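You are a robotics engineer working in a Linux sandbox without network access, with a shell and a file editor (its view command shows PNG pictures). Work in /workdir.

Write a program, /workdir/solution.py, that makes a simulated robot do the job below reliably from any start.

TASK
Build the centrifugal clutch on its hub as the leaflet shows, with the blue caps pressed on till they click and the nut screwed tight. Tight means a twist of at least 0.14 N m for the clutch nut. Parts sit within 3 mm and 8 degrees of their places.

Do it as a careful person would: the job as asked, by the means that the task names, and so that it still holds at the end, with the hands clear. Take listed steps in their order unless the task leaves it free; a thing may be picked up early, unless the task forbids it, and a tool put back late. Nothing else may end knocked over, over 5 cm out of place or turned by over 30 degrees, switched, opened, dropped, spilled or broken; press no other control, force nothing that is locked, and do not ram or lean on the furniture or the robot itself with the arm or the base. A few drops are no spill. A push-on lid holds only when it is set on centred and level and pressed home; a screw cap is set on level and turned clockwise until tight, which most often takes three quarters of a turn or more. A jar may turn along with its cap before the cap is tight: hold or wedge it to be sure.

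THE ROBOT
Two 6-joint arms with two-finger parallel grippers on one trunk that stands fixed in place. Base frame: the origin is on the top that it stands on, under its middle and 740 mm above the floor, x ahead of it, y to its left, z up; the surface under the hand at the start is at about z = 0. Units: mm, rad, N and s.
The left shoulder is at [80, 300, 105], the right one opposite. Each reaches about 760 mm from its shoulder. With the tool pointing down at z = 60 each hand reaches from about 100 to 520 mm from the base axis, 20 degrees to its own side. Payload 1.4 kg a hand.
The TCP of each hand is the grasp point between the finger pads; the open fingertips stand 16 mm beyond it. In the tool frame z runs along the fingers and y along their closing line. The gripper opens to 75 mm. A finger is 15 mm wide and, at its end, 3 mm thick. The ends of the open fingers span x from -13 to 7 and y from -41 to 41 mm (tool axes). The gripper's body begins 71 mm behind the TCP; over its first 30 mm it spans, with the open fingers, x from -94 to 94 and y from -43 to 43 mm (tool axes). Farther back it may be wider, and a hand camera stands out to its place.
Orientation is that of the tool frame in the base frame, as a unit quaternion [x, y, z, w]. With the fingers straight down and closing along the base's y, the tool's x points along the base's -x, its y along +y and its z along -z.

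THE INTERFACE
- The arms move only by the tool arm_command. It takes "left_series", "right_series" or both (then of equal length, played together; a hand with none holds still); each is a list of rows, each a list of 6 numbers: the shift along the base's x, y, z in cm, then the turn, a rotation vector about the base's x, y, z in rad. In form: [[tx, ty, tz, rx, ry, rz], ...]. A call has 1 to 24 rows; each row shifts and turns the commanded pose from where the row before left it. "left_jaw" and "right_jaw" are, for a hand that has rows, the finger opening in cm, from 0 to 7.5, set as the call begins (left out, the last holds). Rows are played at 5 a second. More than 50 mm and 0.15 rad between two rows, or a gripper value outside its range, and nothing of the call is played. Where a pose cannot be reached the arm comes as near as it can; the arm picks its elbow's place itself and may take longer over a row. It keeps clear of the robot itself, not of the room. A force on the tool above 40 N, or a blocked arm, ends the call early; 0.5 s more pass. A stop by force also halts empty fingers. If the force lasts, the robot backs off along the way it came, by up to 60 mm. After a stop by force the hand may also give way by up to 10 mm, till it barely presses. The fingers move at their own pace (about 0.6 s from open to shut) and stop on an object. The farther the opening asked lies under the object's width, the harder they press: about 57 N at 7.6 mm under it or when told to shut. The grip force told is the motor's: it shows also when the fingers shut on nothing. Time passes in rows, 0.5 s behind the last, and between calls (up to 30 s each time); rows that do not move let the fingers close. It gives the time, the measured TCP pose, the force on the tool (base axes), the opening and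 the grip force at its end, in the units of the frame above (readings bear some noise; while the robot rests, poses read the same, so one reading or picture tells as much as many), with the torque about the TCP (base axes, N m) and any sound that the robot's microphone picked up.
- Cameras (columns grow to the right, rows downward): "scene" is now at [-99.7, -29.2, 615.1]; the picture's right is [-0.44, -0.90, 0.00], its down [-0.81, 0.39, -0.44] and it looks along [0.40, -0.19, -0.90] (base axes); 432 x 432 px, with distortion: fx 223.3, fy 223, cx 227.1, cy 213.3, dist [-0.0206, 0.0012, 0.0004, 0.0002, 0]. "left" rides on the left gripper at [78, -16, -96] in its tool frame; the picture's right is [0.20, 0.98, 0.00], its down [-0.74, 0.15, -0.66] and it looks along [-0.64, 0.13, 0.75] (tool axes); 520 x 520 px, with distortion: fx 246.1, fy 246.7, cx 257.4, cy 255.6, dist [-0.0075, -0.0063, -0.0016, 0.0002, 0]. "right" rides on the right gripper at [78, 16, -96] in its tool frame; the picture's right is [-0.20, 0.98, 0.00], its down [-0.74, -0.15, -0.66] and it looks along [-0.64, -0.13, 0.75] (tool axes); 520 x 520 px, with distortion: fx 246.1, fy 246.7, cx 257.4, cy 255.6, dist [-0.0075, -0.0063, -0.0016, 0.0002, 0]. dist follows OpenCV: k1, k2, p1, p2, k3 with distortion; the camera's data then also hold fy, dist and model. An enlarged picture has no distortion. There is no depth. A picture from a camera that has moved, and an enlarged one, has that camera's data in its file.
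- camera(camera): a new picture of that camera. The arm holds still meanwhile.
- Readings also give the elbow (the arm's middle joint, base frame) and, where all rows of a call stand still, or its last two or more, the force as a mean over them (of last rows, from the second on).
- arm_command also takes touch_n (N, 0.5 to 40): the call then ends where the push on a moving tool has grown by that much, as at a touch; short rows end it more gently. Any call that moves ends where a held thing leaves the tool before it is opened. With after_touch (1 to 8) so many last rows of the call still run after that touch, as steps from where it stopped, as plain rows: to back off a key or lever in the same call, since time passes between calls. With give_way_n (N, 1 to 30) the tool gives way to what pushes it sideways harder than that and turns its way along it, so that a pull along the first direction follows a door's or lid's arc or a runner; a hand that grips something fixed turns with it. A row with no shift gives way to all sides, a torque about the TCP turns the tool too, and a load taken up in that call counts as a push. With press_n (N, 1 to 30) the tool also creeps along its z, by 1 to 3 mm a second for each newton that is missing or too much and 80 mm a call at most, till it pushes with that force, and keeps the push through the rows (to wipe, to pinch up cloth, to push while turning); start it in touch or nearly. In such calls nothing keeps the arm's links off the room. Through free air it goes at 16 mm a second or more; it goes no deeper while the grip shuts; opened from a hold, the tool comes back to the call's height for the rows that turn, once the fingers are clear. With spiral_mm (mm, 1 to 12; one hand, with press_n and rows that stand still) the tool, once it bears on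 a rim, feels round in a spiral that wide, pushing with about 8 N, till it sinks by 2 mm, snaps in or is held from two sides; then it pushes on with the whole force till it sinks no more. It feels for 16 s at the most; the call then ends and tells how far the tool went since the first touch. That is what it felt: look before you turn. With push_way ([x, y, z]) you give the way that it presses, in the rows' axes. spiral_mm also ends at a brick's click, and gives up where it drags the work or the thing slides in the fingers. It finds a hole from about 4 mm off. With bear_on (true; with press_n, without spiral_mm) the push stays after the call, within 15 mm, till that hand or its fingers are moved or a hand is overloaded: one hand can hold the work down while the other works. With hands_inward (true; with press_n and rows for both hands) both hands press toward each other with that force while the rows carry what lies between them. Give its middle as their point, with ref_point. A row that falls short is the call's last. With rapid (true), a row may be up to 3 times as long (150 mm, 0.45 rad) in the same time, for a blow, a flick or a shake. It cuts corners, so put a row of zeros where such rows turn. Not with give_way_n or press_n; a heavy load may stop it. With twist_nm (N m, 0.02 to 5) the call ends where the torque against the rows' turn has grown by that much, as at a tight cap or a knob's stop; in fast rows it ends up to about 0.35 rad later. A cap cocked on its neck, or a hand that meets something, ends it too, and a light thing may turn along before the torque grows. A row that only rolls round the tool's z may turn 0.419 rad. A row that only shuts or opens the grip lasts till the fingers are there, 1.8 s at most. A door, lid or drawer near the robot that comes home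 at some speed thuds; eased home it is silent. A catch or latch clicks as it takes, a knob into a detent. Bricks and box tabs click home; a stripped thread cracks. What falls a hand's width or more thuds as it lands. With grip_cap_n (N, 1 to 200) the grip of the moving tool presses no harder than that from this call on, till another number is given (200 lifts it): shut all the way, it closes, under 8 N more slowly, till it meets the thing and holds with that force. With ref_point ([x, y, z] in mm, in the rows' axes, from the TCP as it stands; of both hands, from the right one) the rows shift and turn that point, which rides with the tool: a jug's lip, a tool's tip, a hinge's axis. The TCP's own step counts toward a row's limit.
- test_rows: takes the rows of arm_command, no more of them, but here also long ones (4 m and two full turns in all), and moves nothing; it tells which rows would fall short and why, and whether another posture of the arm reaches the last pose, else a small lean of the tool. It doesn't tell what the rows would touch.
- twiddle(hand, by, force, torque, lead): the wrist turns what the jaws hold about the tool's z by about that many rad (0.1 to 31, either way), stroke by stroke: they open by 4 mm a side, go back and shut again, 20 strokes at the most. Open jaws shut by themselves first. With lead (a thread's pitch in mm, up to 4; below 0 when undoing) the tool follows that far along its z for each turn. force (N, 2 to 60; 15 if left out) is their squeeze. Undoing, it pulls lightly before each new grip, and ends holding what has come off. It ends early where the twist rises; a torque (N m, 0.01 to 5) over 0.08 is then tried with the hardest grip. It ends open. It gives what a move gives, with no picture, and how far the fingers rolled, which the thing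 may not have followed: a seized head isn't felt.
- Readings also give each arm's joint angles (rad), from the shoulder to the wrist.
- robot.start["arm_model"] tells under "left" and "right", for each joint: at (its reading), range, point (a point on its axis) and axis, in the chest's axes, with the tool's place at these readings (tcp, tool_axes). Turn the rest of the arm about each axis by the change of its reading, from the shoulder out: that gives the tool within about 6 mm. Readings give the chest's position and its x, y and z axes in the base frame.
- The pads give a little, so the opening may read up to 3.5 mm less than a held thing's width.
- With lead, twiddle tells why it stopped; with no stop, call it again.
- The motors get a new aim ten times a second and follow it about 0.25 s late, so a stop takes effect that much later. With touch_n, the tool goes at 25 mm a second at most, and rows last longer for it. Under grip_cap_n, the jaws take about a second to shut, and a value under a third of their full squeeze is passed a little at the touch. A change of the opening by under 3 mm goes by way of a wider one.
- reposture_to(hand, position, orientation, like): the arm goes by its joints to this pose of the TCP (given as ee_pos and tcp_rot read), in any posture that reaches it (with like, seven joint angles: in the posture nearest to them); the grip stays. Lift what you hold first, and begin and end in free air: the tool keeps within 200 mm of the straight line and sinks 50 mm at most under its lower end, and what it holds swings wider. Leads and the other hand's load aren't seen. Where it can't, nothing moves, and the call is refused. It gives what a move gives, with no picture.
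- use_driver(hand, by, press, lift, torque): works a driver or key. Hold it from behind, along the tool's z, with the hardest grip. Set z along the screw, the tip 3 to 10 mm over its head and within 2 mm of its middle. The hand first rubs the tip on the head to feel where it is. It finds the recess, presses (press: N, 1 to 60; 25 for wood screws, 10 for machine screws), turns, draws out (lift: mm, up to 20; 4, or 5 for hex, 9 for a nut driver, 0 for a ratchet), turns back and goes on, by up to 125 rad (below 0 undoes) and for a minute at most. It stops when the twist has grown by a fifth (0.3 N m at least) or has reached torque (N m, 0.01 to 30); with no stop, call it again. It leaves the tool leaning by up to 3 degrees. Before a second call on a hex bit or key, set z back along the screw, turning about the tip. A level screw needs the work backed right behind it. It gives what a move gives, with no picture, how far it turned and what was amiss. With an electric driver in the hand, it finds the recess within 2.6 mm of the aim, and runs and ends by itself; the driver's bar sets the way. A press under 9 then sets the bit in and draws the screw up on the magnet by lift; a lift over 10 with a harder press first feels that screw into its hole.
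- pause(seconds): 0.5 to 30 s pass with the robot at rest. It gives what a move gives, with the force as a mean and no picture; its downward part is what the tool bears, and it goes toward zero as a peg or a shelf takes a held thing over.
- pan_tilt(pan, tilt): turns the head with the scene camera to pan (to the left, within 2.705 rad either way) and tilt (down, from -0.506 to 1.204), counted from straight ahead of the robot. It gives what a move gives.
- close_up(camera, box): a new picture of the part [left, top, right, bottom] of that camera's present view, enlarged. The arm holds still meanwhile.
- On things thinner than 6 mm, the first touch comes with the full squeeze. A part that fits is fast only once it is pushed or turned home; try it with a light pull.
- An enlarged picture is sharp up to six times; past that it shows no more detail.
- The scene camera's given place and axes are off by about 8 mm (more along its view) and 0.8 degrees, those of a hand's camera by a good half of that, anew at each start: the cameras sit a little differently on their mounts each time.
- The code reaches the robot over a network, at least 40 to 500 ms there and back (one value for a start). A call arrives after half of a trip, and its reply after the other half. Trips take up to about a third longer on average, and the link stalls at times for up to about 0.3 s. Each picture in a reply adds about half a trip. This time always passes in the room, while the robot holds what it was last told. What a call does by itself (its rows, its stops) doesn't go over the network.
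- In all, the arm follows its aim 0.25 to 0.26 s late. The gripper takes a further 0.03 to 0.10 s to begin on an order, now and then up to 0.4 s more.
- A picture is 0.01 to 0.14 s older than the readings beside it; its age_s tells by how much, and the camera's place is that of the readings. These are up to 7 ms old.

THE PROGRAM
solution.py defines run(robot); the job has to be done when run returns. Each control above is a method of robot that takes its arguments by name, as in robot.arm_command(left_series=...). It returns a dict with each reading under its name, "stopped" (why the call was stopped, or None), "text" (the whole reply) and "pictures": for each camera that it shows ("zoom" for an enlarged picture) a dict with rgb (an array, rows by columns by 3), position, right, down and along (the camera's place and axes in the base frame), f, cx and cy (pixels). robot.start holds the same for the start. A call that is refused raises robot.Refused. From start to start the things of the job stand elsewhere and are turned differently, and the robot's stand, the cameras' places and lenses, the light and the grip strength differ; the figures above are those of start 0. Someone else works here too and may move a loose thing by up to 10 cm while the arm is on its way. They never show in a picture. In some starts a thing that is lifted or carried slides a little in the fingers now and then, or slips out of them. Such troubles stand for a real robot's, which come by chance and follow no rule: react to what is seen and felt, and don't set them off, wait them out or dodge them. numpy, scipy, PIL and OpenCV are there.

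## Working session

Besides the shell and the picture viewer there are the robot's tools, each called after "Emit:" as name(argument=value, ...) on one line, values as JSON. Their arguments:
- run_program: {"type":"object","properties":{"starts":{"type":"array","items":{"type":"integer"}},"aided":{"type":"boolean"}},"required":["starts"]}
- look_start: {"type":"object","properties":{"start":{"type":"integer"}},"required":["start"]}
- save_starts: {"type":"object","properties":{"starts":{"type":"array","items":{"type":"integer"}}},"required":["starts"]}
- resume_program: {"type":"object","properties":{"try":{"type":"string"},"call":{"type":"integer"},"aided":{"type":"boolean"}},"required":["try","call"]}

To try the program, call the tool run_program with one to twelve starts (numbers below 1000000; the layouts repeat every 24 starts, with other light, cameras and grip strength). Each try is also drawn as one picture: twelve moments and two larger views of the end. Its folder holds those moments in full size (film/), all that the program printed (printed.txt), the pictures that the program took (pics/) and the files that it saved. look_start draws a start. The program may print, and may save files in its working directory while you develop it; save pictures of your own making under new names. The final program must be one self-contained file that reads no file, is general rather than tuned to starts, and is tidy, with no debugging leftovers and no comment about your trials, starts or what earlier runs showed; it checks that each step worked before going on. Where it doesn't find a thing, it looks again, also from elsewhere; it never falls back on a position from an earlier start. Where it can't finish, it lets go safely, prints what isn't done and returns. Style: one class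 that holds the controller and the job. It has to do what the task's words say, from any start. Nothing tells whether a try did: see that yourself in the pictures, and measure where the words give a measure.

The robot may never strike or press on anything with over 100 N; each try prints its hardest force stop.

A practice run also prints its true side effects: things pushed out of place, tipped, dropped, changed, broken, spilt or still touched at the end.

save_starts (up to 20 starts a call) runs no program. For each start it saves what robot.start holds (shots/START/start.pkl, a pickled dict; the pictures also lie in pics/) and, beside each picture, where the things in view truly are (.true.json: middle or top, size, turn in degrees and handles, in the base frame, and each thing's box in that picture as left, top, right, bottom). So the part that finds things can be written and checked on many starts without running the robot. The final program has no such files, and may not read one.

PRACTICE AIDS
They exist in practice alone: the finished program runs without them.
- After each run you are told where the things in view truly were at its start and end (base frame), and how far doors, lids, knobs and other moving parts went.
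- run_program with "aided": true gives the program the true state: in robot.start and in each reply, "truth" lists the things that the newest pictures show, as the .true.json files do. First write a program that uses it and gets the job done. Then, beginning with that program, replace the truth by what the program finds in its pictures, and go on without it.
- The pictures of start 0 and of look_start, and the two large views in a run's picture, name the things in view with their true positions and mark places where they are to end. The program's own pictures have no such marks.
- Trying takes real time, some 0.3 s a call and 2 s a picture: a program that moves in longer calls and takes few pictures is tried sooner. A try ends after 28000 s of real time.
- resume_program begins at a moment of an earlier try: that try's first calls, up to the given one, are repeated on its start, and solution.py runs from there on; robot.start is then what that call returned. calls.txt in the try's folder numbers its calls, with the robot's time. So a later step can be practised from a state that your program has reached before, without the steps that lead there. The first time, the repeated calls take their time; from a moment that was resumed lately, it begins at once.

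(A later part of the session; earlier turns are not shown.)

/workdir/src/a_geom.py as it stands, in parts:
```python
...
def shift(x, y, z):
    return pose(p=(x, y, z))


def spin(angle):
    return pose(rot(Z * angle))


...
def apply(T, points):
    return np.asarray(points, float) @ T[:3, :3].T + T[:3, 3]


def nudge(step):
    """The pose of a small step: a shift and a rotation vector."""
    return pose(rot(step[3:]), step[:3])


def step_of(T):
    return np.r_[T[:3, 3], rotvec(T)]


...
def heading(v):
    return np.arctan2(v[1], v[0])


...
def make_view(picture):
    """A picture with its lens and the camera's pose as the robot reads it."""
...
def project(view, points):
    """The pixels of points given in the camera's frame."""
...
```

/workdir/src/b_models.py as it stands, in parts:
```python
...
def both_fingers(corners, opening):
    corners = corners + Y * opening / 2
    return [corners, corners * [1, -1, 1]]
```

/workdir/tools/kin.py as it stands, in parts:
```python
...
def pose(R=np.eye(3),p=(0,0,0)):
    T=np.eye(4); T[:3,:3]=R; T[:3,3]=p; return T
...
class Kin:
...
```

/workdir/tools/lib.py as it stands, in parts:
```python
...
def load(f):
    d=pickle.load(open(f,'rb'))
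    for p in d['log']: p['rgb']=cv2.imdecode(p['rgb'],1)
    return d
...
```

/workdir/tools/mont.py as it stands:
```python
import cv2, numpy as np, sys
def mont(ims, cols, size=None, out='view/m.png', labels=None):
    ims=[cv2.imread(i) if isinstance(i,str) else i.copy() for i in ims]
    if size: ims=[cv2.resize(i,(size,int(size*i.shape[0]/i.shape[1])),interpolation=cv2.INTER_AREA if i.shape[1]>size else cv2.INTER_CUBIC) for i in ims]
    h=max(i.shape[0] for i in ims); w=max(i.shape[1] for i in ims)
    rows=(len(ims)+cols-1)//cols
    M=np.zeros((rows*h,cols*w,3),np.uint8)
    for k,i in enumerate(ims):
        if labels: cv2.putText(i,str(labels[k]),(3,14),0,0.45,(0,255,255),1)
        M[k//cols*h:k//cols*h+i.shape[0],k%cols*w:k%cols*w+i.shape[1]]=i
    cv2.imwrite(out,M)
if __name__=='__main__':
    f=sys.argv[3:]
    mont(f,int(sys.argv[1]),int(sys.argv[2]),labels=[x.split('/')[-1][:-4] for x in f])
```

```bash
cd /workdir; cat tools/lib.py tools/kin.py tools/dev.py tools/mos.py; cat solution.py
```

```text
import sys,pickle,glob; sys.path[:0]=['/workdir/tools']
for _f in sorted(glob.glob('/workdir/src/[a-z]_*.py')): exec(compile(open(_f).read(),_f,'exec'))
from mont import mont
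np.set_printoptions(precision=2,suppress=True,linewidth=200)
def load(f):
    d=pickle.load(open(f,'rb'))
    for p in d['log']: p['rgb']=cv2.imdecode(p['rgb'],1)
    return d
def draw(view,items,k=1):
    im=cv2.resize(view.rgb[...,::-1].copy(),None,fx=k,fy=k,interpolation=cv2.INTER_CUBIC)
    for i,(form,T) in enumerate(items):
        for u in visible_edges(view,form,T,items[:i]+items[i+1:])[1]:
            cv2.circle(im,tuple(np.round(((u+.5)*k-.5)*8).astype(int)),7,[(0,255,0),(255,0,255),(255,255,0)][i%3],-1,cv2.LINE_AA,3)
    return im
def getmos(s):
    m=pickle.load(open(f'/workdir/data/mos{s}.pkl','rb')); m.smooth=cv2.GaussianBlur(np.float32(m.rgb),(0,0),.8); return m
import numpy as np
from scipy.spatial.transform import Rotation as Rot
def rv(v): return Rot.from_rotvec(v).as_matrix()
def lg(R): return Rot.from_matrix(R).as_rotvec()
def pose(R=np.eye(3),p=(0,0,0)):
    T=np.eye(4); T[:3,:3]=R; T[:3,3]=p; return T
J=[0,1,3,4,5,6]
class Kin:
    def __init__(s,start,side):
        m=start['arm_model'][side]; c=np.array(start['chest position'])
        s.at=np.array(m['at'])[J]; s.rng=np.array(m['range'])[J]
        s.pt=np.array(m['point'])[J]+c; s.ax=np.array(m['axis'])[J]; s.ax/=np.linalg.norm(s.ax,axis=1)[:,None]
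        s.T0=pose(Rot.from_matrix(np.array(m['tool_axes']).T).as_matrix(),np.array(m['tcp'])+c)
    def fk(s,q,jac=False):
        T=np.eye(4); A=[];P=[]
        for i in range(6):
            A.append(T[:3,:3]@s.ax[i]); P.append(T[:3,:3]@s.pt[i]+T[:3,3])
            R=rv(s.ax[i]*(q[i]-s.at[i])); T=T@pose(R,s.pt[i]-R@s.pt[i])
        T=T@s.T0
        if not jac: return T
        A=np.array(A);P=np.array(P)
        return T,np.vstack([np.cross(A,T[:3,3]-P).T,A.T])
    def ik(s,T,q):
        q=np.array(q,float); W=np.array([1,1,1,200,200,200.])
        for i in range(60):
            F,Jm=s.fk(q,True); e=np.r_[T[:3,3]-F[:3,3],lg(T[:3,:3]@F[:3,:3].T)]*W
            if np.linalg.norm(e)<1e-3: break
            Jm=Jm*W[:,None]; d=np.linalg.solve(Jm.T@Jm+25*np.eye(6),Jm.T@e)
            q=np.clip(q+d*min(1,0.4/abs(d).max()),s.rng[:,0],s.rng[:,1])
        return q,np.linalg.norm(e)
DOWN=np.diag([-1.,1,-1])
def tool(p,yaw,tilt): return pose(rv([0,0,yaw])@rv([0,-tilt,0])@DOWN,p)
import numpy as np, pickle, cv2
from kin import *
np.set_printoptions(precision=2,suppress=True,linewidth=200)
def campose(p): return pose(Rot.from_matrix(np.array([p['right'],p['down'],p['along']]).T).as_matrix(),p['position'])
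def KD(p): return np.array([[p['f'],0,p['cx']],[0,p.get('fy',p['f']),p['cy']],[0,0,1.]]),np.array(p.get('dist',np.zeros(5)),float)
def proj(p,X,T=None):
    T=campose(p) if T is None else T
    Y=(np.atleast_2d(np.array(X,float))-T[:3,3])@T[:3,:3]
    return cv2.projectPoints(Y,np.zeros(3),np.zeros(3),*KD(p))[0][:,0]
def back(p,uv,z,T=None):
    T=campose(p) if T is None else T
    n=cv2.undistortPoints(np.array(uv,float).reshape(-1,1,2),*KD(p))[:,0]
    d=np.c_[n,np.ones(len(n))]@T[:3,:3].T
    return T[:3,3]+d*((z-T[2,3])/d[:,2:3])
class Dev:
    def __init__(s,robot):
        s.r=robot; s.last=robot.start; s.log=[]
        st=robot.start if 'arm_model' in robot.start else pickle.load(open('/workdir/shots/0/start.pkl','rb'))
        s.kin={h:Kin(st,h) for h in('left','right')}
        s.cmd={h:s.T(h) for h in s.kin}; s.truth={}
        s.note(robot.start)
    def note(s,r):
        for t in r.get('truth',[]) if isinstance(r.get('truth',[]),list) else r['truth']['things']:
            s.truth[(t['name'],)+tuple(np.round(np.array(t['centre'])/1))]=t
    def T(s,h): return pose(Rot.from_quat(s.last[h+'_tcp_rot']).as_matrix(),s.last[h+'_ee_pos'])
    def q(s,h): return np.array(s.last[h+'_joint angles'])[J]
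    def rows(s,h,Ts,**kw):
        for i in range(0,len(Ts),24):
            rows=[]
            for T in Ts[i:i+24]:
                C=s.cmd[h]; rows.append([float(x) for x in np.r_[(T[:3,3]-C[:3,3])/10,lg(T[:3,:3]@C[:3,:3].T)]]); s.cmd[h]=T
            s.last=s.r.arm_command(**{h+'_series':rows},**kw)
            if s.last['stopped']:
                print('STOP',s.last['stopped']); s.cmd[h]=s.T(h); break
        return s.last
    def line(s,h,T,step=40,rot=0.14,**kw):
        C=s.cmd[h]; w=lg(T[:3,:3]@C[:3,:3].T); d=T[:3,3]-C[:3,3]
        n=max(1,int(np.ceil(max(np.linalg.norm(d)/step,np.linalg.norm(w)/rot))))
        return s.rows(h,[pose(rv(w*k/n)@C[:3,:3],C[:3,3]+d*k/n) for k in range(1,n+1)],**kw)
    def by(s,h,d,**kw): return s.line(h,pose(p=d)@s.cmd[h],**kw)
    def jmove(s,h,T,**kw):
        k=s.kin[h]; q0=k.ik(s.cmd[h],s.q(h))[0]; q1,e=k.ik(T,q0)
        if e>1: print('unreachable',e); return None
        n=max(1,int(np.ceil(np.abs(q1-q0).max()/0.14)))
        while True:
            Ts=[k.fk(q0+(q1-q0)*i/n) for i in range(n+1)]; Ts[0]=s.cmd[h]
            if all(np.linalg.norm(a[:3,3]-b[:3,3])<48 and np.linalg.norm(lg(a[:3,:3]@b[:3,:3].T))<0.145 for a,b in zip(Ts,Ts[1:])): break
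            n+=1
        return s.rows(h,Ts[1:],**kw)
    def jaw(s,h,mm,n=1,**kw): return s.rows(h,[s.cmd[h]]*n,**{h+'_jaw':mm/10},**kw)
    def keep(s,r,p,c,tag):
        s.note(r); p=dict(p); p['cam']=c; p['tag']=tag; p['state']={k:v for k,v in s.last.items() if k not in('pictures','text','truth')}; p['truth']=r.get('truth')
        e=dict(p); e['rgb']=cv2.imencode('.png',p['rgb'])[1]; s.log.append(e); return p
    def pic(s,c,tag=''):
        r=s.r.camera(camera=c); return s.keep(r,r['pictures'][c],c,tag)
    def zoom(s,c,uv,size,tag=''):
        W=432 if c=='scene' else 520; size=int(min(size,W))
        l,t=[int(np.clip(round(x-size/2),0,W-size)) for x in uv]
        r=s.r.close_up(camera=c,box=[l,t,l+size,t+size]); p=dict(r['pictures']['zoom']); p['box']=(l,t,size); return s.keep(r,p,c,tag)
    def save(s): pickle.dump(dict(log=s.log,truth=s.truth,start={k:v for k,v in s.r.start.items() if k!='pictures'}),open('log.pkl','wb'))
def load(f):
    d=pickle.load(open(f,'rb'))
    for p in d['log']: p['rgb']=cv2.imdecode(p['rgb'],1)
    return d
def findhub(p):
    hsv=cv2.cvtColor(p['rgb'],cv2.COLOR_RGB2HSV)
    m=(((hsv[...,0]>168)|(hsv[...,0]<3))&(hsv[...,1]>110)&(hsv[...,2]>60)).astype(np.uint8)
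    v,u=np.nonzero(m); X=back(p,np.c_[u,v],8)[:,:2]; X=X[(X[:,0]>100)&(X[:,0]<480)&(abs(X[:,1])<520)]
    c=np.median(X,0)
    for i in range(3): c=np.array(cv2.minAreaRect(X[np.linalg.norm(X-c,axis=1)<115].astype(np.float32))[0])
    return c
from geofit import *
def mosaic(overview,tiles):
    f=np.median([t.f for t in tiles]); n=len(tiles[0].rgb)
    corners=np.vstack([(np.array([[0,0],[n-1,n-1]])-t.lens[:2,2])*f/t.f for t in tiles])
    low=np.floor(corners.min(0)); size=tuple((np.ceil(corners.max(0))-low).astype(int))
    total=np.zeros((size[1],size[0],4),np.float32)
    grid=np.dstack(np.meshgrid(np.arange(12,n,24),np.arange(12,n,24)))-.5
    ramp=np.minimum(np.minimum(np.arange(n),np.arange(n)[::-1])+.1,20); weight=np.float32(np.outer(ramp,ramp))[...,None]
    soft=cv2.blur(overview.smooth,(3,3)); G=[]
    for t in tiles:
        rays=np.dstack([(grid-t.lens[:2,2])/t.f,np.ones(grid.shape[:2])])*500
        gain=np.median((sample(soft,project(overview,rays))+1)/(sample(cv2.blur(t.smooth,(24,24)),grid)+1),axis=(0,1)); G.append(gain)
        M=np.c_[np.eye(2)*f/t.f,-t.lens[:2,2]*f/t.f-low]
        total+=cv2.warpAffine(np.dstack([t.rgb*np.float32(gain),np.ones((n,n),np.float32)])*weight,M,size)
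    rgb=np.uint8(np.clip(total[...,:3]/np.maximum(total[...,3:],1e-6),0,255))
    R=overview.pose
    return make_view(dict(rgb=rgb,f=f,cx=-low[0],cy=-low[1],right=R[:3,0],down=R[:3,1],along=R[:3,2],position=R[:3,3])),np.array(G)
if __name__=='__main__':
    out=[]
    for s in range(24):
        d=load(f'data/s{s}.pkl'); o=make_view([p for p in d['log'] if p['tag']=='over'][0])
        m,G=mosaic(o,[make_view(p) for p in d['log'] if p['tag']=='tile'])
        cv2.imwrite(f'data/mos{s}.png',m.rgb[...,::-1]); m.smooth=None; pickle.dump(m,open(f'data/mos{s}.pkl','wb'))
        if s<3: print(m.rgb.shape,G.min(0),G.max(0))
import sys; sys.path.insert(0,'/workdir/tools')
from dev import *
def run(robot):
    d=Dev(robot); sp=robot.start['pictures']['scene']
    B=dict(left=np.array([60,300.]),right=np.array([60,-300.]))
    for h,kind,c,size,z in [('right','drum',(451,-295,24),130,85),('right','shoe',(434,-150,8),90,50),('right','bearing',(311,-258,24),70,80),('right','nut',(264,-263,8),45,80),('right','plate',(129,-520,6),115,50),('right','damper',(179,-110,7),40,45),('right','bush',(104,-54,8),40,45),('left','cap',(250,111,14),40,55),('left','washer',(313,38,16),60,55)]:
        c=np.array(c,float); az=np.arctan2(*(c[:2]-B[h])[::-1])
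        d.jmove(h,tool([*c[:2],140],az,0.3))
        for yaw,tilt,off in [(0,5,50),(0,30,5),(60,5,10),(-60,5,10)]:
            a=az+np.radians(yaw)
            T=tool([*(c[:2]+off*np.array([np.cos(a),np.sin(a)])),z+(15 if tilt>20 else 0)],a,np.radians(tilt))
            if kind=='shoe' and tilt>20: T=tool([*c[:2],z+15],az+1.2,0.5)
            if d.jmove(h,T) is None: continue
            d.jaw(h,75)
            p=d.pic(h,kind+'_all'); cc=c+0
            d.zoom(h,proj(p,cc)[0],max(87,size*246/((cc-p['position'])@p['along'])),kind)
        d.jmove(h,tool([*c[:2],140],az,0.3))
        if kind=='bush': d.jmove(h,tool([300,-300,150],0,0))
    d.jmove('left',tool([300,300,150],0,0))
    h='right'; d.jmove(h,tool([300,-300,300],0,1.0))
    P=np.array([200,10,315.])
    for k,R in enumerate([rv([0,0,np.pi/2])@rv([0,-np.pi/2,0])@DOWN@rv([0,0,a]) for a in (np.pi/4,-np.pi/4)]):
        if d.jmove(h,pose(R,P),right_jaw=1.2) is None: continue
        d.zoom('scene',proj(sp,P+[0,-35,0])[0],72,'finger')
        d.zoom('scene',proj(sp,P+[0,-90,0])[0],150,'body')
        if k: d.jaw(h,75); d.zoom('scene',proj(sp,P+[0,-90,0])[0],150,'body')
    d.save()
```

```bash
cd /workdir; cat tools/kincal.py tools/hubs.py tools/mont.py; python3 -c "
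import cv2
im=cv2.imread('data/mos0.png'); print(im.shape); cv2.imwrite('view/m.png',cv2.resize(im,None,fx=.6,fy=.6,interpolation=cv2.INTER_AREA))"; ls runs | head -40; du -sh runs data
```

```text
from lib import *
from kin import Kin,J
from scipy.optimize import least_squares
D=pickle.load(open('data/hubobs.pkl','rb'))
def frames(k,q):
    T=np.eye(4); A=[];P=[]
    for i in range(6):
        A.append(T[:3,:3]@k.ax[i]); P.append(apply(T,k.pt[i])); R=rot(k.ax[i]*(q[i]-k.at[i])); T=T@pose(R,k.pt[i]-R@k.pt[i])
    return T@k.T0,np.array(A),np.array(P)
def grav(k,q):
    T,A,P=frames(k,q)
    ms=[(1,1.5,(P[1]+P[2])/2),(2,1.0,(P[2]+P[3])/2),(3,.45,(P[3]+P[4])/2),(4,.4,P[5]),(5,.7,apply(T,[0,0,-90]))]
    return np.array([sum(A[j]@np.cross((c-P[j])/1000,[0,0,-9.81*m]) for l,m,c in ms if l>=j) for j in range(6)])
mode=sys.argv[1]; RES=[]; XS=[]
for s,e in D.items():
    K={h:Kin(e['start'],h) for h in('left','right')}
    O=[o for o in e['obs'] if o['score']>.68]
    for o in O: o['q']=np.array(o['state'][o['h']+'_joint angles'])[J]; o['g']=grav(K[o['h']],o['q']); o['L']=np.linalg.cholesky(np.linalg.inv(np.linalg.inv(o['info'])+np.diag([.5,.5,.5,.002,.002,.002])**2)).T
    def f(x,raw=False):
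        W=shift(x[0],x[1],0)@spin(x[2]); r=[]
        for o in O:
            p=x[3:].reshape(2,-1)[int(o['h']=='right')]
            dq=p[:6]*DEG
            if 'c' in mode: dq=dq+np.r_[0,p[6:10],0]*DEG*o['g']
            T=frames(K[o['h']],o['q']+dq)[0]
            M=o['M']
            if 'm' in mode: M=M@nudge(np.r_[p[13:16],p[10:13]*DEG])
            if 'b' in mode: T=shift(*K[o['h']].pt[0])@nudge(np.r_[p[16:19],p[19:21]*DEG,0])@shift(*-K[o['h']].pt[0])@T
            d=step_of(inv(o['T'])@M@inv(T)@W); r.append(d if raw else o['L']@d)
        if raw: return np.array(r)
        return np.r_[np.ravel(r),x[3:]/np.tile([3]*6+[.3,.3,1,1]+[.5]*3+[.7]*3+[2,2,2,.5,.5],2)]
    sol=least_squares(f,np.r_[e['W'][:2,3],heading(e['W'][:,0]),np.zeros(42)],loss='soft_l1',x_scale='jac',max_nfev=12)
    r=f(sol.x,True)*[1,1,1,57.3,57.3,57.3]; RES.append(r); P=sol.x[3:].reshape(2,-1); XS+=list(P)
    if len(sys.argv)>2 and s<12: print(s,sol.x[:2].round(1),(sol.x[2]/DEG).round(1),np.sqrt((r**2).mean(0)),P[0,:6].round(1),P[1,:6].round(1))
R=np.vstack(RES); print(mode,'median abs',np.median(abs(R),0),'90%',np.percentile(abs(R),90,axis=0)); print(' mean',np.mean(XS,0)); print(' sd',np.std(XS,0))
from lib import *
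from dev import findhub
truth=pickle.load(open('data/truth.pkl','rb')); OUT={}
for s in range(24):
    d=load(f'data/s{s}.pkl'); m=getmos(s); c=findhub([p for p in d['log'] if p['tag']=='over'][0]); C=inv(m.pose)
    b=locate(m,base_shape(0),[C@shift(*c,0)@spin(a*DEG) for a in range(-45,45,3)],30,2,[9,9,9,.02,.02,.1],others=[(SPINDLE,C@shift(*c,0))])
    r=max((fit(m,SPINDLE,b.pose@spin(a*DEG),[1,1,1,.005,.005,.05],4) for a in range(0,120,4)),key=lambda r:r.score)
    rel=step_of(inv(b.pose)@r.pose); W=m.pose@r.pose; form=join(SPINDLE,base_shape(-rel[5]))
    obs=[]; ph=[]
    for h in('left','right'):
        j=[q for q in d['log'] if q['tag']=='jaw' and q['cam']==h][0]; st=j['state']; v=make_view(j)
        M0=inv(v.pose)@pose(Rotation.from_quat(st[h+'_tcp_rot']).as_matrix(),st[h+'_ee_pos'])
        M=locate(v,shape(hulls=both_fingers(FINGER_TIP,st[h+'_opening'])),[shift(0,0,dz)@M0 for dz in range(-14,15,2)],12,.5,[5,5,5,.003,.003,.003]).pose
        for p in d['log']:
            if p['tag']!='hub' or p['cam']!=h: continue
            v=make_view(p)
            for hull in both_fingers(FINGER_TIP,75)+both_fingers(FINGER_ROOT,75): cv2.fillConvexPoly(v.masked,cv2.convexHull(np.int32(project(v,apply(M,hull)))),1)
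            v.masked=cv2.dilate(v.masked,np.ones((5,5))); G=M@inv(M0)@inv(v.pose)@W
            f=locate(v,form,[shift(*G[:3,3]*k)@G@spin(a*DEG) for k in(-.09,-.06,-.03,0,.03,.06,.09) for a in(-4,0,4)],50,2.5,[15,15,15,.07,.07,.07],keep=4)
            if f is None: continue
            obs.append(dict(h=h,state=p['state'],cam=v.pose,M=M,M0=M0,T=f.pose,score=f.score,info=f.info))
            if f.score>.6 and f.pose[2,3]<220: ph.append(step_of(inv(fit(v,base_shape(-rel[5]),f.pose,[.1,.1,.1,.001,.001,.05],3).pose)@fit(v,SPINDLE,f.pose,[.1,.1,.1,.001,.001,.05],3).pose)[5]/DEG)
    OUT[s]=dict(W=W,obs=obs,phase=rel[5],start=d['start'])
    print(s,W[:3,3].round(0),'plate %.1f phase %.1f'%(heading((m.pose@b.pose)[:,0])/DEG,rel[5]/DEG),'%.2f %.2f'%(b.score,r.score),'dphase %.1f'%np.median(ph+[0]),' '.join('%.0f'%(o['score']*100) for o in obs))
pickle.dump(OUT,open('data/hubobs.pkl','wb'))
import cv2, numpy as np, sys
def mont(ims, cols, size=None, out='view/m.png', labels=None):
    ims=[cv2.imread(i) if isinstance(i,str) else i.copy() for i in ims]
    if size: ims=[cv2.resize(i,(size,int(size*i.shape[0]/i.shape[1])),interpolation=cv2.INTER_AREA if i.shape[1]>size else cv2.INTER_CUBIC) for i in ims]
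    h=max(i.shape[0] for i in ims); w=max(i.shape[1] for i in ims)
    rows=(len(ims)+cols-1)//cols
    M=np.zeros((rows*h,cols*w,3),np.uint8)
    for k,i in enumerate(ims):
        if labels: cv2.putText(i,str(labels[k]),(3,14),0,0.45,(0,255,255),1)
        M[k//cols*h:k//cols*h+i.shape[0],k%cols*w:k%cols*w+i.shape[1]]=i
    cv2.imwrite(out,M)
if __name__=='__main__':
    f=sys.argv[3:]
    mont(f,int(sys.argv[1]),int(sys.argv[2]),labels=[x.split('/')[-1][:-4] for x in f])
(1235, 2017, 3)
003_start0
004_start0
005_start0
006_start4
007_start0
007_start1
007_start10
007_start11
007_start2
007_start3
007_start4
007_start5
007_start6
007_start7
007_start8
007_start9
008_start12
008_start13
008_start14
008_start15
008_start16
008_start17
008_start18
008_start19
008_start20
008_start21
008_start22
008_start23
009_start0
472M	runs
620M	data
```

View /workdir/view/m.png

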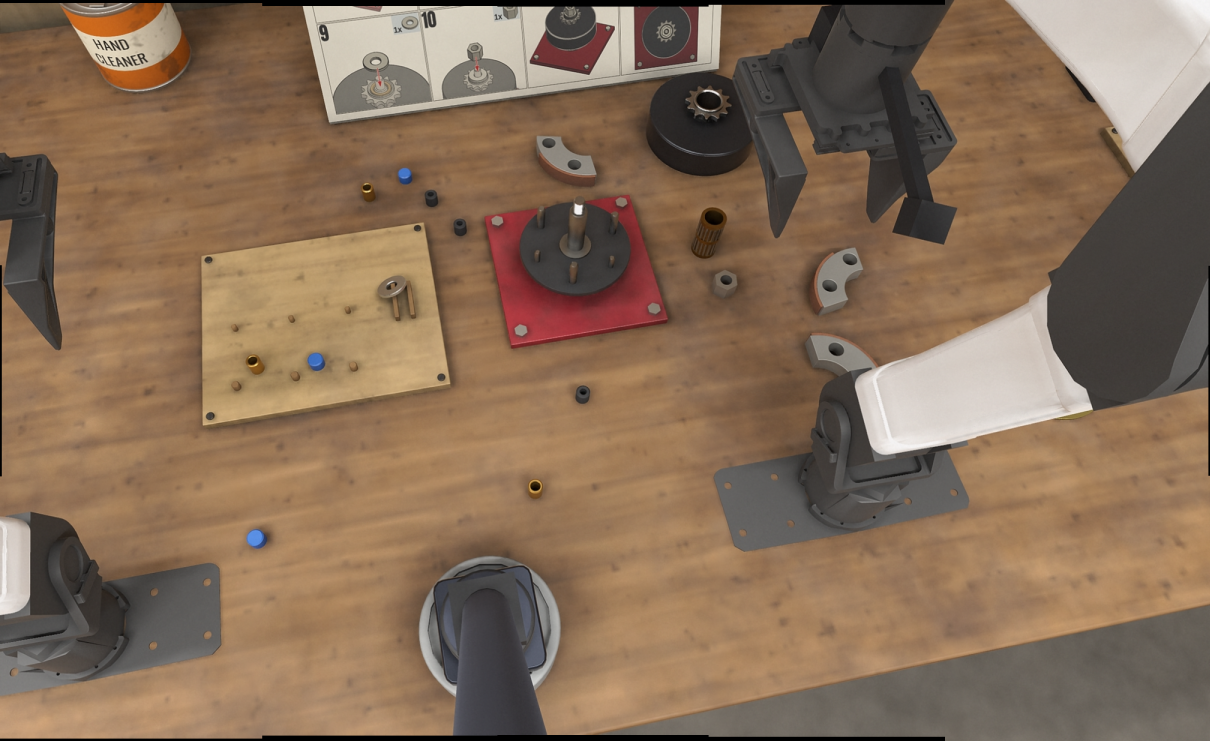

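```bash
cd /workdir; python3 - <<'E'
import re
s=open('tools/kincal.py').read()
s=s.replace("O=[o for o in e['obs'] if o['score']>.68]","O=[o for o in e['obs'] if .95>o['score']>.68 and np.linalg.eigvalsh(o['info'])[0]>.02]")
open('tools/kincal.py','w').write(s)
E
(time python3 tools/kincal.py o; python3 tools/kincal.py cm v) > /tmp/a.txt 2>&1 & (python3 tools/kincal.py m; python3 tools/kincal.py cmb) >/tmp/b.txt 2>&1; wait; cat /tmp/a.txt /tmp/b.txt
```

```text
o median abs [0.97 1.12 0.84 0.35 0.27 0.14] 90% [3.14 3.51 2.66 1.02 1.02 0.44]
 mean [-0.1  -0.09  0.05  0.52  0.28 -0.22  0.    0.    0.    0.   -0.    0.    0.   -0.    0.    0.   -0.   -0.    0.   -0.    0.  ]
 sd [1.26 0.43 0.52 1.68 1.13 1.95 0.   0.   0.   0.   0.   0.   0.   0.   0.   0.   0.   0.   0.   0.   0.  ]

real	0m48.287s
user	0m47.883s
sys	0m0.049s
0 [ 311.7 -125.4] 44.9 [0.87 0.62 0.44 0.18 0.12 0.16] [-0.8  0.4  0.2  2.5  2.3  0.6] [ 0.7 -0.8 -0.1 -0.8 -0.4 -0.6]
1 [308.5  79. ] 46.5 [1.77 2.24 0.94 0.25 0.35 0.17] [-2.4  0.6 -0.1  3.8  0.2 -2.2] [ 0.8  0.  -0.2 -0.7  0.1  1.9]
2 [259.8 -80.9] 43.4 [1.93 1.82 1.64 0.38 0.5  0.28] [-1.1  0.1  0.3  0.7 -0.2  0.5] [-1.2  0.5  0.1  1.2  0.2 -0.6]
3 [306.7 169.6] 43.8 [1.56 0.9  1.52 0.18 0.3  0.25] [-0.  -0.2  0.2  0.8  0.3  0.2] [ 0.3  0.   0.4  0.8 -0.3 -1.4]
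4 [ 337.  -419.1] 28.3 [2.21 5.6  2.86 1.12 1.2  0.8 ] [-0.9  0.4  0.4  0.3  0.4  0.2] [ 0.   0.2 -0.  -0.   0.  -0.1]
5 [305.8 -26.8] 45.2 [0.78 1.38 1.73 0.96 0.88 0.34] [-0.6 -0.6  0.1  0.9 -2.8  1.9] [ 1.6 -0.4 -0.1 -0.4  1.7  1.2]
6 [ 310.3 -133.2] 44.1 [2.24 4.09 2.63 1.02 0.83 0.14] [-2.   0.5  1.3  1.6 -0.1 -0.1] [ 0.2 -0.4 -0.4 -0.4  0.  -0.2]
7 [314.7 -75.8] 45.3 [1.24 1.27 1.56 0.41 0.49 0.17] [-0.8 -0.3  0.1  0.4  0.2  2.9] [ 1.  -0.4 -0.4 -0.8  0.1  0.9]
8 [323.5 -80.7] 43.7 [2.02 3.37 1.37 0.43 0.58 0.17] [-1.4  0.  -0.4 -0.8  0.6 -0.3] [ 0.4 -0.4 -0.9 -1.7 -0.1 -0.5]
9 [308.2  77. ] 43.6 [3.63 2.76 2.32 0.76 0.74 0.22] [ 0.3 -1.7  0.   0.5 -0.3 -0.1] [-0.1  0.7  0.2  0.5 -0.1 -2.2]
10 [ 308.3 -136. ] 41.6 [2.47 1.97 1.48 0.69 0.35 0.59] [ 0.   0.4  0.1  0.1  0.3 -1.9] [-1.9  0.4  0.2  1.6  1.6 -3. ]
11 [304.6  72.8] 44.7 [1.86 1.64 1.99 0.52 0.75 0.28] [ 1.6 -0.6  0.   0.   0.8 -0.4] [ 0.6 -0.2  0.1  1.1 -0.1  1.5]
cm median abs [0.84 1.04 0.82 0.3  0.3  0.16] 90% [3.28 3.85 2.96 1.13 1.13 0.66]
 mean [-0.24 -0.   -0.    0.19  0.27 -0.18  0.01 -0.    0.29 -0.04  0.06 -0.15  0.15 -0.49 -0.13  0.45 -0.    0.    0.    0.    0.  ]
 sd [1.05 0.47 0.37 1.12 0.89 1.27 0.03 0.05 0.5  0.75 0.42 0.44 0.66 1.12 1.29 1.51 0.   0.   0.   0.   0.  ]
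m median abs [0.72 0.71 0.68 0.25 0.26 0.13] 90% [2.66 2.86 2.68 0.85 0.82 0.57]
 mean [-0.21  0.03  0.08  0.29  0.25 -0.22 -0.   -0.    0.    0.    0.06 -0.07  0.08 -0.66 -0.13  0.98 -0.   -0.   -0.    0.   -0.  ]
 sd [1.1  0.52 0.52 1.33 0.97 1.41 0.   0.   0.   0.   0.44 0.52 0.63 0.91 1.32 1.58 0.   0.   0.   0.   0.  ]
cmb median abs [0.68 0.64 0.49 0.18 0.17 0.12] 90% [2.62 2.36 2.1  0.82 0.64 0.44]
 mean [-0.22  0.03  0.01  0.2   0.08 -0.17  0.01  0.    0.28 -0.02  0.03 -0.18  0.15 -0.81 -0.17  0.26  0.26  0.01  0.29 -0.04 -0.3 ]
 sd [0.93 0.37 0.4  1.07 0.8  1.3  0.03 0.06 0.37 0.53 0.29 0.33 0.64 0.7  0.89 0.48 4.86 3.66 2.48 0.31 0.37]
```

```bash
cd /workdir; cat > tools/kincal2.py <<'E'
from lib import *
from kin import Kin,J
D=pickle.load(open('data/hubobs.pkl','rb'))
def frames(k,q):
    T=np.eye(4); A=[];P=[]
    for i in range(6):
        A.append(T[:3,:3]@k.ax[i]); P.append(apply(T,k.pt[i])); R=rot(k.ax[i]*(q[i]-k.at[i])); T=T@pose(R,k.pt[i]-R@k.pt[i])
    return T@k.T0,np.array(A),np.array(P)
def grav(k,q):
    T,A,P=frames(k,q)
    ms=[(1,1.5,(P[1]+P[2])/2),(2,1.0,(P[2]+P[3])/2),(3,.45,(P[3]+P[4])/2),(4,.4,P[5]),(5,.7,apply(T,[0,0,-90]))]
    return np.array([sum(A[j]@np.cross((c-P[j])/1000,[0,0,-9.81*m]) for l,m,c in ms if l>=j) for j in range(6)])
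E=[]
for s,e in D.items():
    if s==4: continue
    K={h:Kin(e['start'],h) for h in('left','right')}; prev={}
    for o in e['obs']:
        h=o['h']; st=o['state']; o['q']=np.array(st[h+'_joint angles'])[J]; o['g']=grav(K[h],o['q'])
        o['R']=pose(Rotation.from_quat(st[h+'_tcp_rot']).as_matrix(),st[h+'_ee_pos']); o['F']=frames(K[h],o['q'])[0]
        o['dir']=np.tanh((o['q']-prev.get(h,o['q']))/.03); prev[h]=o['q']; E.append(step_of(inv(o['R'])@o['F']))
    O=[o for o in e['obs'] if .95>o['score']>.7 and np.linalg.eigvalsh(o['info'])[0]>.02]
    N=34
    def f(x):
        W=shift(x[0],x[1],0)@spin(x[2]); r=[]
        for o in O:
            p=x[3:].reshape(2,-1)[int(o['h']=='right')]; k=K[o['h']]
            dq=(p[:6]+np.r_[0,p[6:10],0]*o['g']+p[21:27]*o['dir']+p[27:33]*np.tanh(o['g']/.05))*DEG
            T=frames(k,o['q']+dq)[0]@inv(o['F'])@o['R']
            M=o['M']@nudge(np.r_[p[13:16],p[10:13]*DEG])
            T=shift(*k.pt[0])@nudge(np.r_[p[16:19],p[19:21]*DEG,0])@shift(*-k.pt[0])@T
            r.append(step_of(inv(shift(0,0,o['T'][2,3]*p[33]/100)@o['T'])@M@inv(T)@W))
        return np.ravel(r)
    x0=np.r_[e['W'][:2,3],heading(e['W'][:,0]),np.zeros(2*N)]; r0=f(x0)
    e['lin']=(r0,np.array([(f(x0+d*1e-3)-r0)/1e-3 for d in np.eye(len(x0))]).T,O)
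print('fk-read',np.std(E,0)*[1,1,1,57,57,57])
pickle.dump({s:e['lin'] for s,e in D.items() if 'lin' in e},open('data/lin.pkl','wb'))
E
python3 tools/kincal2.py; cat > tools/kincal3.py <<'E'
from lib import *
from scipy.linalg import block_diag,cho_factor,cho_solve
L=pickle.load(open('data/lin.pkl','rb')); N=34
names=['off']*6+['comp']*4+['mrot']*3+['mpos']*3+['bpos']*3+['brot']*2+['dir']*6+['gsign']*6+['f']
mu=np.zeros(N); sd=np.ones(N); nz=np.array([.5,.5,.5,.003,.003,.003]); Wt={s:np.ones(len(v[2])) for s,v in L.items()}
for it in range(150):
    XS=[];VS=[];RS=[];NS=[]
    for s,(r0,A,O) in L.items():
        Rn=block_diag(*[np.linalg.inv(np.linalg.inv(o['info'])+np.diag(nz**2))*w for o,w in zip(O,Wt[s])])
        P=np.diag(1/np.r_[100,100,1,sd,sd]**2); m=np.r_[0,0,0,mu,mu]; C=np.linalg.inv(A.T@Rn@A+P); x=C@(P@m-A.T@Rn@r0)
        r=r0+A@x; XS+=list(x[3:].reshape(2,-1)); VS+=list(np.diag(C)[3:].reshape(2,-1)); RS+=list(r.reshape(-1,6))
        chi=(r*(Rn@r)).reshape(-1,6).sum(1)/Wt[s]; Wt[s]=10/(4+chi); NS+=list((r**2+np.diag(A@C@A.T)).reshape(-1,6)*Wt[s][:,None])
    mu=np.mean(XS,0); sd=np.sqrt(np.var(XS,0)+np.mean(VS,0)); nz=np.sqrt(np.mean(NS,0))
for n in dict.fromkeys(names): i=[k for k in range(N) if names[k]==n]; print(n,mu[i],sd[i])
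k=np.array([1,1,1,57,57,57]); print(nz*k,np.median(np.abs(RS),0)*k,np.percentile(np.abs(RS),90,axis=0)*k)
E
time python3 tools/kincal3.py
```

```text
fk-read [0.26 0.27 0.26 0.07 0.06 0.06]
off [-0.05  0.39  0.07 -0.13 -0.04 -0.04] [0.43 0.05 0.3  2.12 1.18 2.17]
comp [0.02 0.03 0.21 0.72] [0.01 0.02 0.02 0.11]
mrot [ 0.03 -0.15  0.34] [0.22 0.25 0.05]
mpos [-1.16 -0.07  0.84] [0.07 0.04 0.11]
bpos [ 0.25 -0.05  0.7 ] [10.61  2.08  0.48]
brot [ 0.02 -0.93] [0.15 0.14]
dir [-0.1   0.    0.01  0.01 -0.03 -0.02] [0.01 0.   0.   0.   0.01 0.01]
gsign [ 0.    0.17  0.07  0.03 -0.01  0.  ] [1.   0.03 0.3  0.03 0.01 0.01]
f [-0.47] [0.03]
[0.66 0.62 0.56 0.26 0.25 0.21] [0.24 0.22 0.23 0.1  0.09 0.07] [0.68 0.66 0.58 0.3  0.28 0.22]
real	0m2.568s
user	0m2.711s
sys	0m0.036s
```

```bash
cd /workdir; cat >> tools/kincal3.py <<'E'
XS=np.array(XS)
for (s,v),a,b in list(zip(L.items(),XS[::2],XS[1::2]))[:14]: print(s,[sum(o['h']==h for o in v[2]) for h in('left','right')],a[[0,3,4,5,16,17]],b[[0,3,4,5,16,17]])
E
python3 tools/kincal3.py | tail -14; python3 - <<'E'
import pickle,numpy as np
np.set_printoptions(precision=2,suppress=True,linewidth=200)
for s in (0,1,2):
    st=pickle.load(open(f'/workdir/shots/{s}/start.pkl','rb')); 
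    for h in ('left','right'): print(s,h,np.array(st['arm_model'][h]['point'])[:2].ravel(), st['chest position'])
print({k:np.round(v,2).tolist() for k,v in st['arm_model']['left'].items()})
E
```

```text
0 [6, 9] [0.11 2.34 1.66 0.84 6.37 0.7 ] [ 0.22 -1.41 -0.75 -0.43 -5.83 -0.8 ]
1 [8, 5] [-0.08  2.8  -0.21 -3.46  8.83  1.34] [ 0.06 -1.23 -0.18  4.1  -8.22 -1.44]
2 [5, 10] [-0.27  1.38 -0.21  2.31 -1.61  1.68] [-0.3   1.66 -0.96 -0.5   2.27 -1.78]
3 [9, 6] [-0.03  0.48  0.58  0.55 -2.44  1.26] [-0.08  0.79 -1.65 -2.2   2.91 -1.36]
5 [6, 9] [-0.23 -0.8  -2.08  0.55  4.78  0.73] [-0.15 -1.36  2.21  2.28 -4.51 -0.83]
6 [1, 9] [-0.32  4.39 -0.62  1.18 18.66  0.37] [ -0.    -3.     0.73   0.15 -18.15  -0.47]
7 [6, 9] [-0.13 -0.56 -0.05  3.91  5.08  3.19] [-0.04 -2.35 -0.15  2.29 -4.7  -3.28]
8 [6, 7] [-0.18 -1.33  1.13  1.38  6.34 -0.86] [-0.07 -5.07 -0.46 -1.79 -5.86  0.76]
9 [9, 6] [ -0.15  -2.27  -0.82  -0.37 -10.83   0.9 ] [-0.34  2.27 -1.34 -3.73 11.23 -0.99]
10 [6, 7] [ 0.23  0.6  -0.1  -1.54 -4.17 -0.34] [ 0.15  2.7   1.22 -3.92  4.8   0.24]
11 [10, 6] [-0.02 -1.51  0.65 -2.96 -4.79  1.64] [-0.1   0.34 -0.89  3.37  5.07 -1.74]
12 [0, 6] [-0.05 -0.13 -0.04 -0.04  0.24 -0.05] [-0.05 -0.61  0.69 -0.29  0.22 -0.05]
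13 [6, 10] [ 0.07  1.51 -1.24 -1.55  2.28 -0.83] [ 0.11  1.25  1.86 -2.9  -1.65  0.73]
14 [10, 6] [ 0.51 -0.49  1.34 -0.43 -3.57  0.  ] [ 0.44  1.19  0.94 -0.24  4.2  -0.1 ]
0 left [ 60.  300.  -40.9  80.  299.9   0. ] [-0.1, -0.0, 104.9]
0 right [  60.  -300.   -40.9   80.  -299.8    0. ] [-0.1, -0.0, 104.9]
1 left [ 60.  300.  -40.9  80.  299.8   0. ] [0.0, 0.1, 105.0]
1 right [  60.  -300.   -40.9   80.  -299.8    0. ] [0.0, 0.1, 105.0]
2 left [ 60.  300.  -40.9  80.  299.8   0. ] [-0.0, 0.0, 104.9]
2 right [  60.  -300.   -40.9   80.  -299.8    0. ] [-0.0, 0.0, 104.9]Traceback (most recent call last):
  File "<stdin>", line 6, in <module>
    return _wrapfunc(a, 'round', decimals=decimals, out=out)
    return _wrapit(obj, method, *args, **kwds)
    result = getattr(arr, method)(*args, **kwds)
numpy._core._exceptions._UFuncOutputCastingError: Cannot cast ufunc 'multiply' output from dtype('float64') to dtype('bool') with casting rule 'same_kind'
```

```bash
cd /workdir; python3 - <<'E'
s=open('tools/kincal2.py').read()
s=s.replace("N=34","N=41").replace("            M=o['M']@nudge","            A=frames(k,o['q'])[1]; rad=np.cross(A[1],Z); T=shift(*(rad*p[36]+A[1]*p[37]))@T; T[:3,:3]=rot((A[3]*p[34]+A[4]*p[35]+p[38:41])*DEG)@T[:3,:3]\n            M=o['M']@nudge")
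open('tools/kincal2.py','w').write(s)
s=open('tools/kincal3.py').read()
s=s.replace("N=34","N=41").replace("+['f']","+['f']+['tcprot']*2+['radtan']*2+['worldrot']*3").replace("[0,3,4,5,16,17]","[0,3,4,5,16,17,34,35,36,37]").replace("range(150)","range(600)")
open('tools/kincal3.py','w').write(s)
E
python3 tools/kincal2.py; python3 tools/kincal3.py
```

```text
fk-read [0.26 0.27 0.26 0.07 0.06 0.06]
off [-0.05  0.29 -0.08 -0.07 -0.08 -0.05] [0.42 0.03 0.27 2.17 1.16 2.18]
comp [0.03 0.08 0.19 0.67] [0.   0.03 0.01 0.04]
mrot [ 0.03 -0.14  0.31] [0.21 0.26 0.03]
mpos [-1.28 -0.03  0.82] [0.04 0.02 0.05]
bpos [ 2.43 -0.21 -0.14] [10.7   2.28  0.29]
brot [ 0.04 -1.  ] [0.13 0.01]
dir [-0.11  0.    0.01  0.   -0.03 -0.02] [0. 0. 0. 0. 0. 0.]
gsign [ 0.    0.15 -0.08  0.03  0.    0.  ] [1.   0.02 0.27 0.02 0.01 0.01]
f [-0.43] [0.01]
tcprot [0.09 0.08] [0.04 0.02]
radtan [0.33 0.2 ] [0.11 0.1 ]
worldrot [-0.05  0.08  0.04] [0.02 0.21 0.02]
[0.64 0.61 0.54 0.26 0.25 0.21] [0.24 0.23 0.22 0.11 0.1  0.07] [0.65 0.62 0.59 0.3  0.27 0.23]
0 [6, 9] [0.12 2.38 1.71 0.85 8.45 0.81 0.09 0.08 0.32 0.2 ] [ 0.22 -1.38 -0.79 -0.46 -3.55 -1.22  0.09  0.07  0.33  0.2 ]
1 [8, 5] [-0.08  2.88 -0.26 -3.45 10.74  1.34  0.09  0.08  0.31  0.2 ] [ 0.06 -1.11 -0.34  4.1  -5.76 -1.75  0.09  0.08  0.32  0.2 ]
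2 [5, 10] [-0.26  1.64 -0.33  2.34  0.43  1.76  0.09  0.08  0.32  0.2 ] [-0.3   1.83 -1.04 -0.51  4.59 -2.17  0.09  0.07  0.33  0.21]
3 [9, 6] [-0.04  0.57  0.53  0.56 -0.38  1.28  0.09  0.07  0.32  0.2 ] [-0.08  0.76 -1.65 -2.25  5.22 -1.7   0.1   0.07  0.33  0.19]
5 [6, 9] [-0.23 -0.71 -2.1   0.55  6.81  0.7   0.09  0.07  0.32  0.2 ] [-0.16 -1.12  2.09  2.28 -2.18 -1.11  0.09  0.07  0.32  0.21]
6 [1, 9] [-0.31  4.55 -0.73  1.27 21.01  0.35  0.09  0.08  0.33  0.2 ] [ -0.01  -2.98   0.68   0.11 -16.12  -0.77   0.1    0.07   0.33   0.2 ]
7 [6, 9] [-0.11 -0.31 -0.13  3.93  7.17  3.18  0.09  0.08  0.32  0.2 ] [-0.03 -2.34 -0.19  2.28 -2.43 -3.59  0.09  0.08  0.33  0.21]
8 [6, 7] [-0.16 -1.24  1.07  1.37  8.39 -0.75  0.09  0.08  0.32  0.2 ] [-0.06 -5.27 -0.39 -1.78 -3.54  0.34  0.09  0.08  0.34  0.18]
9 [9, 6] [-0.13 -2.33 -0.73 -0.37 -9.1   0.98  0.09  0.07  0.32  0.21] [-0.31  2.2  -1.33 -3.74 13.87 -1.39  0.09  0.07  0.34  0.19]
10 [6, 7] [ 0.11  0.69 -0.1  -1.57 -2.72 -0.65  0.09  0.07  0.33  0.19] [ 0.03  2.94  0.88 -4.08  7.71  0.23  0.08  0.08  0.33  0.2 ]
11 [10, 6] [ 0.   -1.41  0.66 -2.95 -2.79  1.76  0.09  0.08  0.32  0.21] [-0.08  0.22 -0.93  3.4   7.43 -2.18  0.09  0.07  0.33  0.19]
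12 [0, 6] [-0.05 -0.07 -0.08 -0.05  2.43 -0.21  0.09  0.08  0.33  0.2 ] [-0.05 -0.62  0.73 -0.3   2.38 -0.2   0.09  0.08  0.33  0.2 ]
13 [6, 10] [ 0.05  1.53 -1.19 -1.58  4.2  -0.93  0.09  0.08  0.34  0.19] [ 0.08  1.44  1.76 -2.94  0.8   0.52  0.08  0.08  0.31  0.21]
14 [10, 6] [ 0.48 -0.49  1.26 -0.47 -1.44 -0.07  0.09  0.08  0.32  0.19] [ 0.41  1.27  0.87 -0.27  6.44 -0.35  0.09  0.07  0.32  0.19]
```

```bash
cd /workdir
python3 - <<'E'
import sys; sys.path.insert(0,'tools')
from lib import *
from kin import Kin
np.set_printoptions(precision=4)
def frames(k,q):
    T=np.eye(4); A=[];P=[]
    for i in range(6):
        A.append(T[:3,:3]@k.ax[i]); P.append(apply(T,k.pt[i])); R=rot(k.ax[i]*(q[i]-k.at[i])); T=T@pose(R,k.pt[i]-R@k.pt[i])
    return T@k.T0,np.array(A),np.array(P)
for h in('left','right'):
    o=[frames(Kin(pickle.load(open(f'/workdir/shots/{s}/start.pkl','rb')),h),[0,0,0,0,np.pi/2,0]) for s in range(20)]
    for i in range(3): print(np.mean([x[i] for x in o],0))
print(Kin(pickle.load(open(f'/workdir/shots/0/start.pkl','rb')),h).rng)
d=load('data/s0.pkl'); print({k:v for k,v in d['log'][-1]['state'].items()})
E
```

```text
[[  1.       0.       0.      63.9856]
 [ -0.       1.      -0.     299.9929]
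 [ -0.       0.       1.     854.3082]
 [  0.       0.       0.       1.    ]]
[[ 0.  0. -1.]
 [ 0.  1.  0.]
 [ 0.  1.  0.]
 [ 0.  1.  0.]
 [-1.  0.  0.]
 [-0.  0. -1.]]
[[ 60.01   299.99    64.05  ]
 [ 80.0108 299.9404 104.95  ]
 [ 79.9784 299.9648 368.9812]
 [ 19.97   299.9645 614.0017]
 [-19.5292 299.9977 688.0033]
 [ 19.9833 300.0066 723.3113]]
[[   1.       -0.        0.       63.9997]
 [   0.        1.        0.     -300.0003]
 [  -0.       -0.        1.      854.2795]
 [   0.        0.        0.        1.    ]]
[[ 0.  0.  1.]
 [ 0.  1.  0.]
 [ 0.  1. -0.]
 [ 0.  1. -0.]
 [ 1. -0. -0.]
 [ 0.  0.  1.]]
[[  60.01   -300.01     64.05  ]
 [  80.0087 -299.9783  104.95  ]
 [  79.9924 -299.9915  368.9833]
 [  19.9978 -299.9731  613.9926]
 [ -19.5105 -300.0132  687.9848]
 [  19.9988 -300.0181  723.2792]]
[[-2.5831  3.0194]
 [-1.5359  2.0595]
 [ 0.0349  3.0543]
 [-1.5359  1.5359]
 [ 0.0349  3.1067]
 [-2.0595  2.0595]]
{'stopped': None, 'clock': 115.5, 'left_ee_pos': [233.1, 300.3, 150.9], 'left_tcp_rot': [0.0, 1.0, 0.004, 0.0], 'left_ft_force': [1.2, 0.2, 0.6], 'left_mean force': [0.65, -0.28, -0.12], 'left_torque': [0.03, -0.02, 0.01], 'left_opening': 75.1, 'left_grip_force': 0.1, 'left_joint angles': [0.005, -0.206, 0.0, 1.908, 1.44, 1.578, 0.005], 'left_elbow': [26.1, 300.1, 363.0], 'right_ee_pos': [252.9, -237.5, 168.9], 'right_tcp_rot': [0.321, 0.939, 0.119, 0.035], 'right_ft_force': [0.0, 0.1, 0.6], 'right_mean force': [0.79, 0.24, 1.05], 'right_torque': [-0.01, -0.01, 0.02], 'right_opening': 74.5, 'right_grip_force': 0.0, 'right_joint angles': [0.012, -0.29, 0.0, 1.922, 1.36, 1.37, 0.686], 'right_elbow': [5.0, -301.1, 358.1], "right joints allow a turn about the tool's z of": [1.396, -3.142], 'chest position': [-0.1, -0.0, 104.9], 'chest axes': [[1.0, 0.0, 0.0], [0.0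, 1.0, 0.0], [0.0, 0.0, 1.0]], 'head pan, tilt': [-0.19, 1.1]}
```

```bash
cd /workdir; python3 - <<'E'
import sys; sys.path.insert(0,'tools')
from lib import *
d=load('data/geo.pkl'); L=[p for p in d['log'] if p['tag'] in('finger','body')]
ims=[]
for p in L:
    v=make_view(p); st=p['state']; T=inv(v.pose)@pose(Rotation.from_quat(st['right_tcp_rot']).as_matrix(),st['right_ee_pos'])
    im=v.rgb[...,::-1].copy(); im=np.uint8(255*(im/255.)**.6)
    for hull in both_fingers(FINGER_TIP,st['right_opening'])+both_fingers(FINGER_ROOT,st['right_opening']): cv2.polylines(im,[cv2.convexHull(np.int32(project(v,apply(T,hull))))],True,(0,255,0))
    ims.append(im)
mont(ims,3)
E
```

```text
(no output)
```

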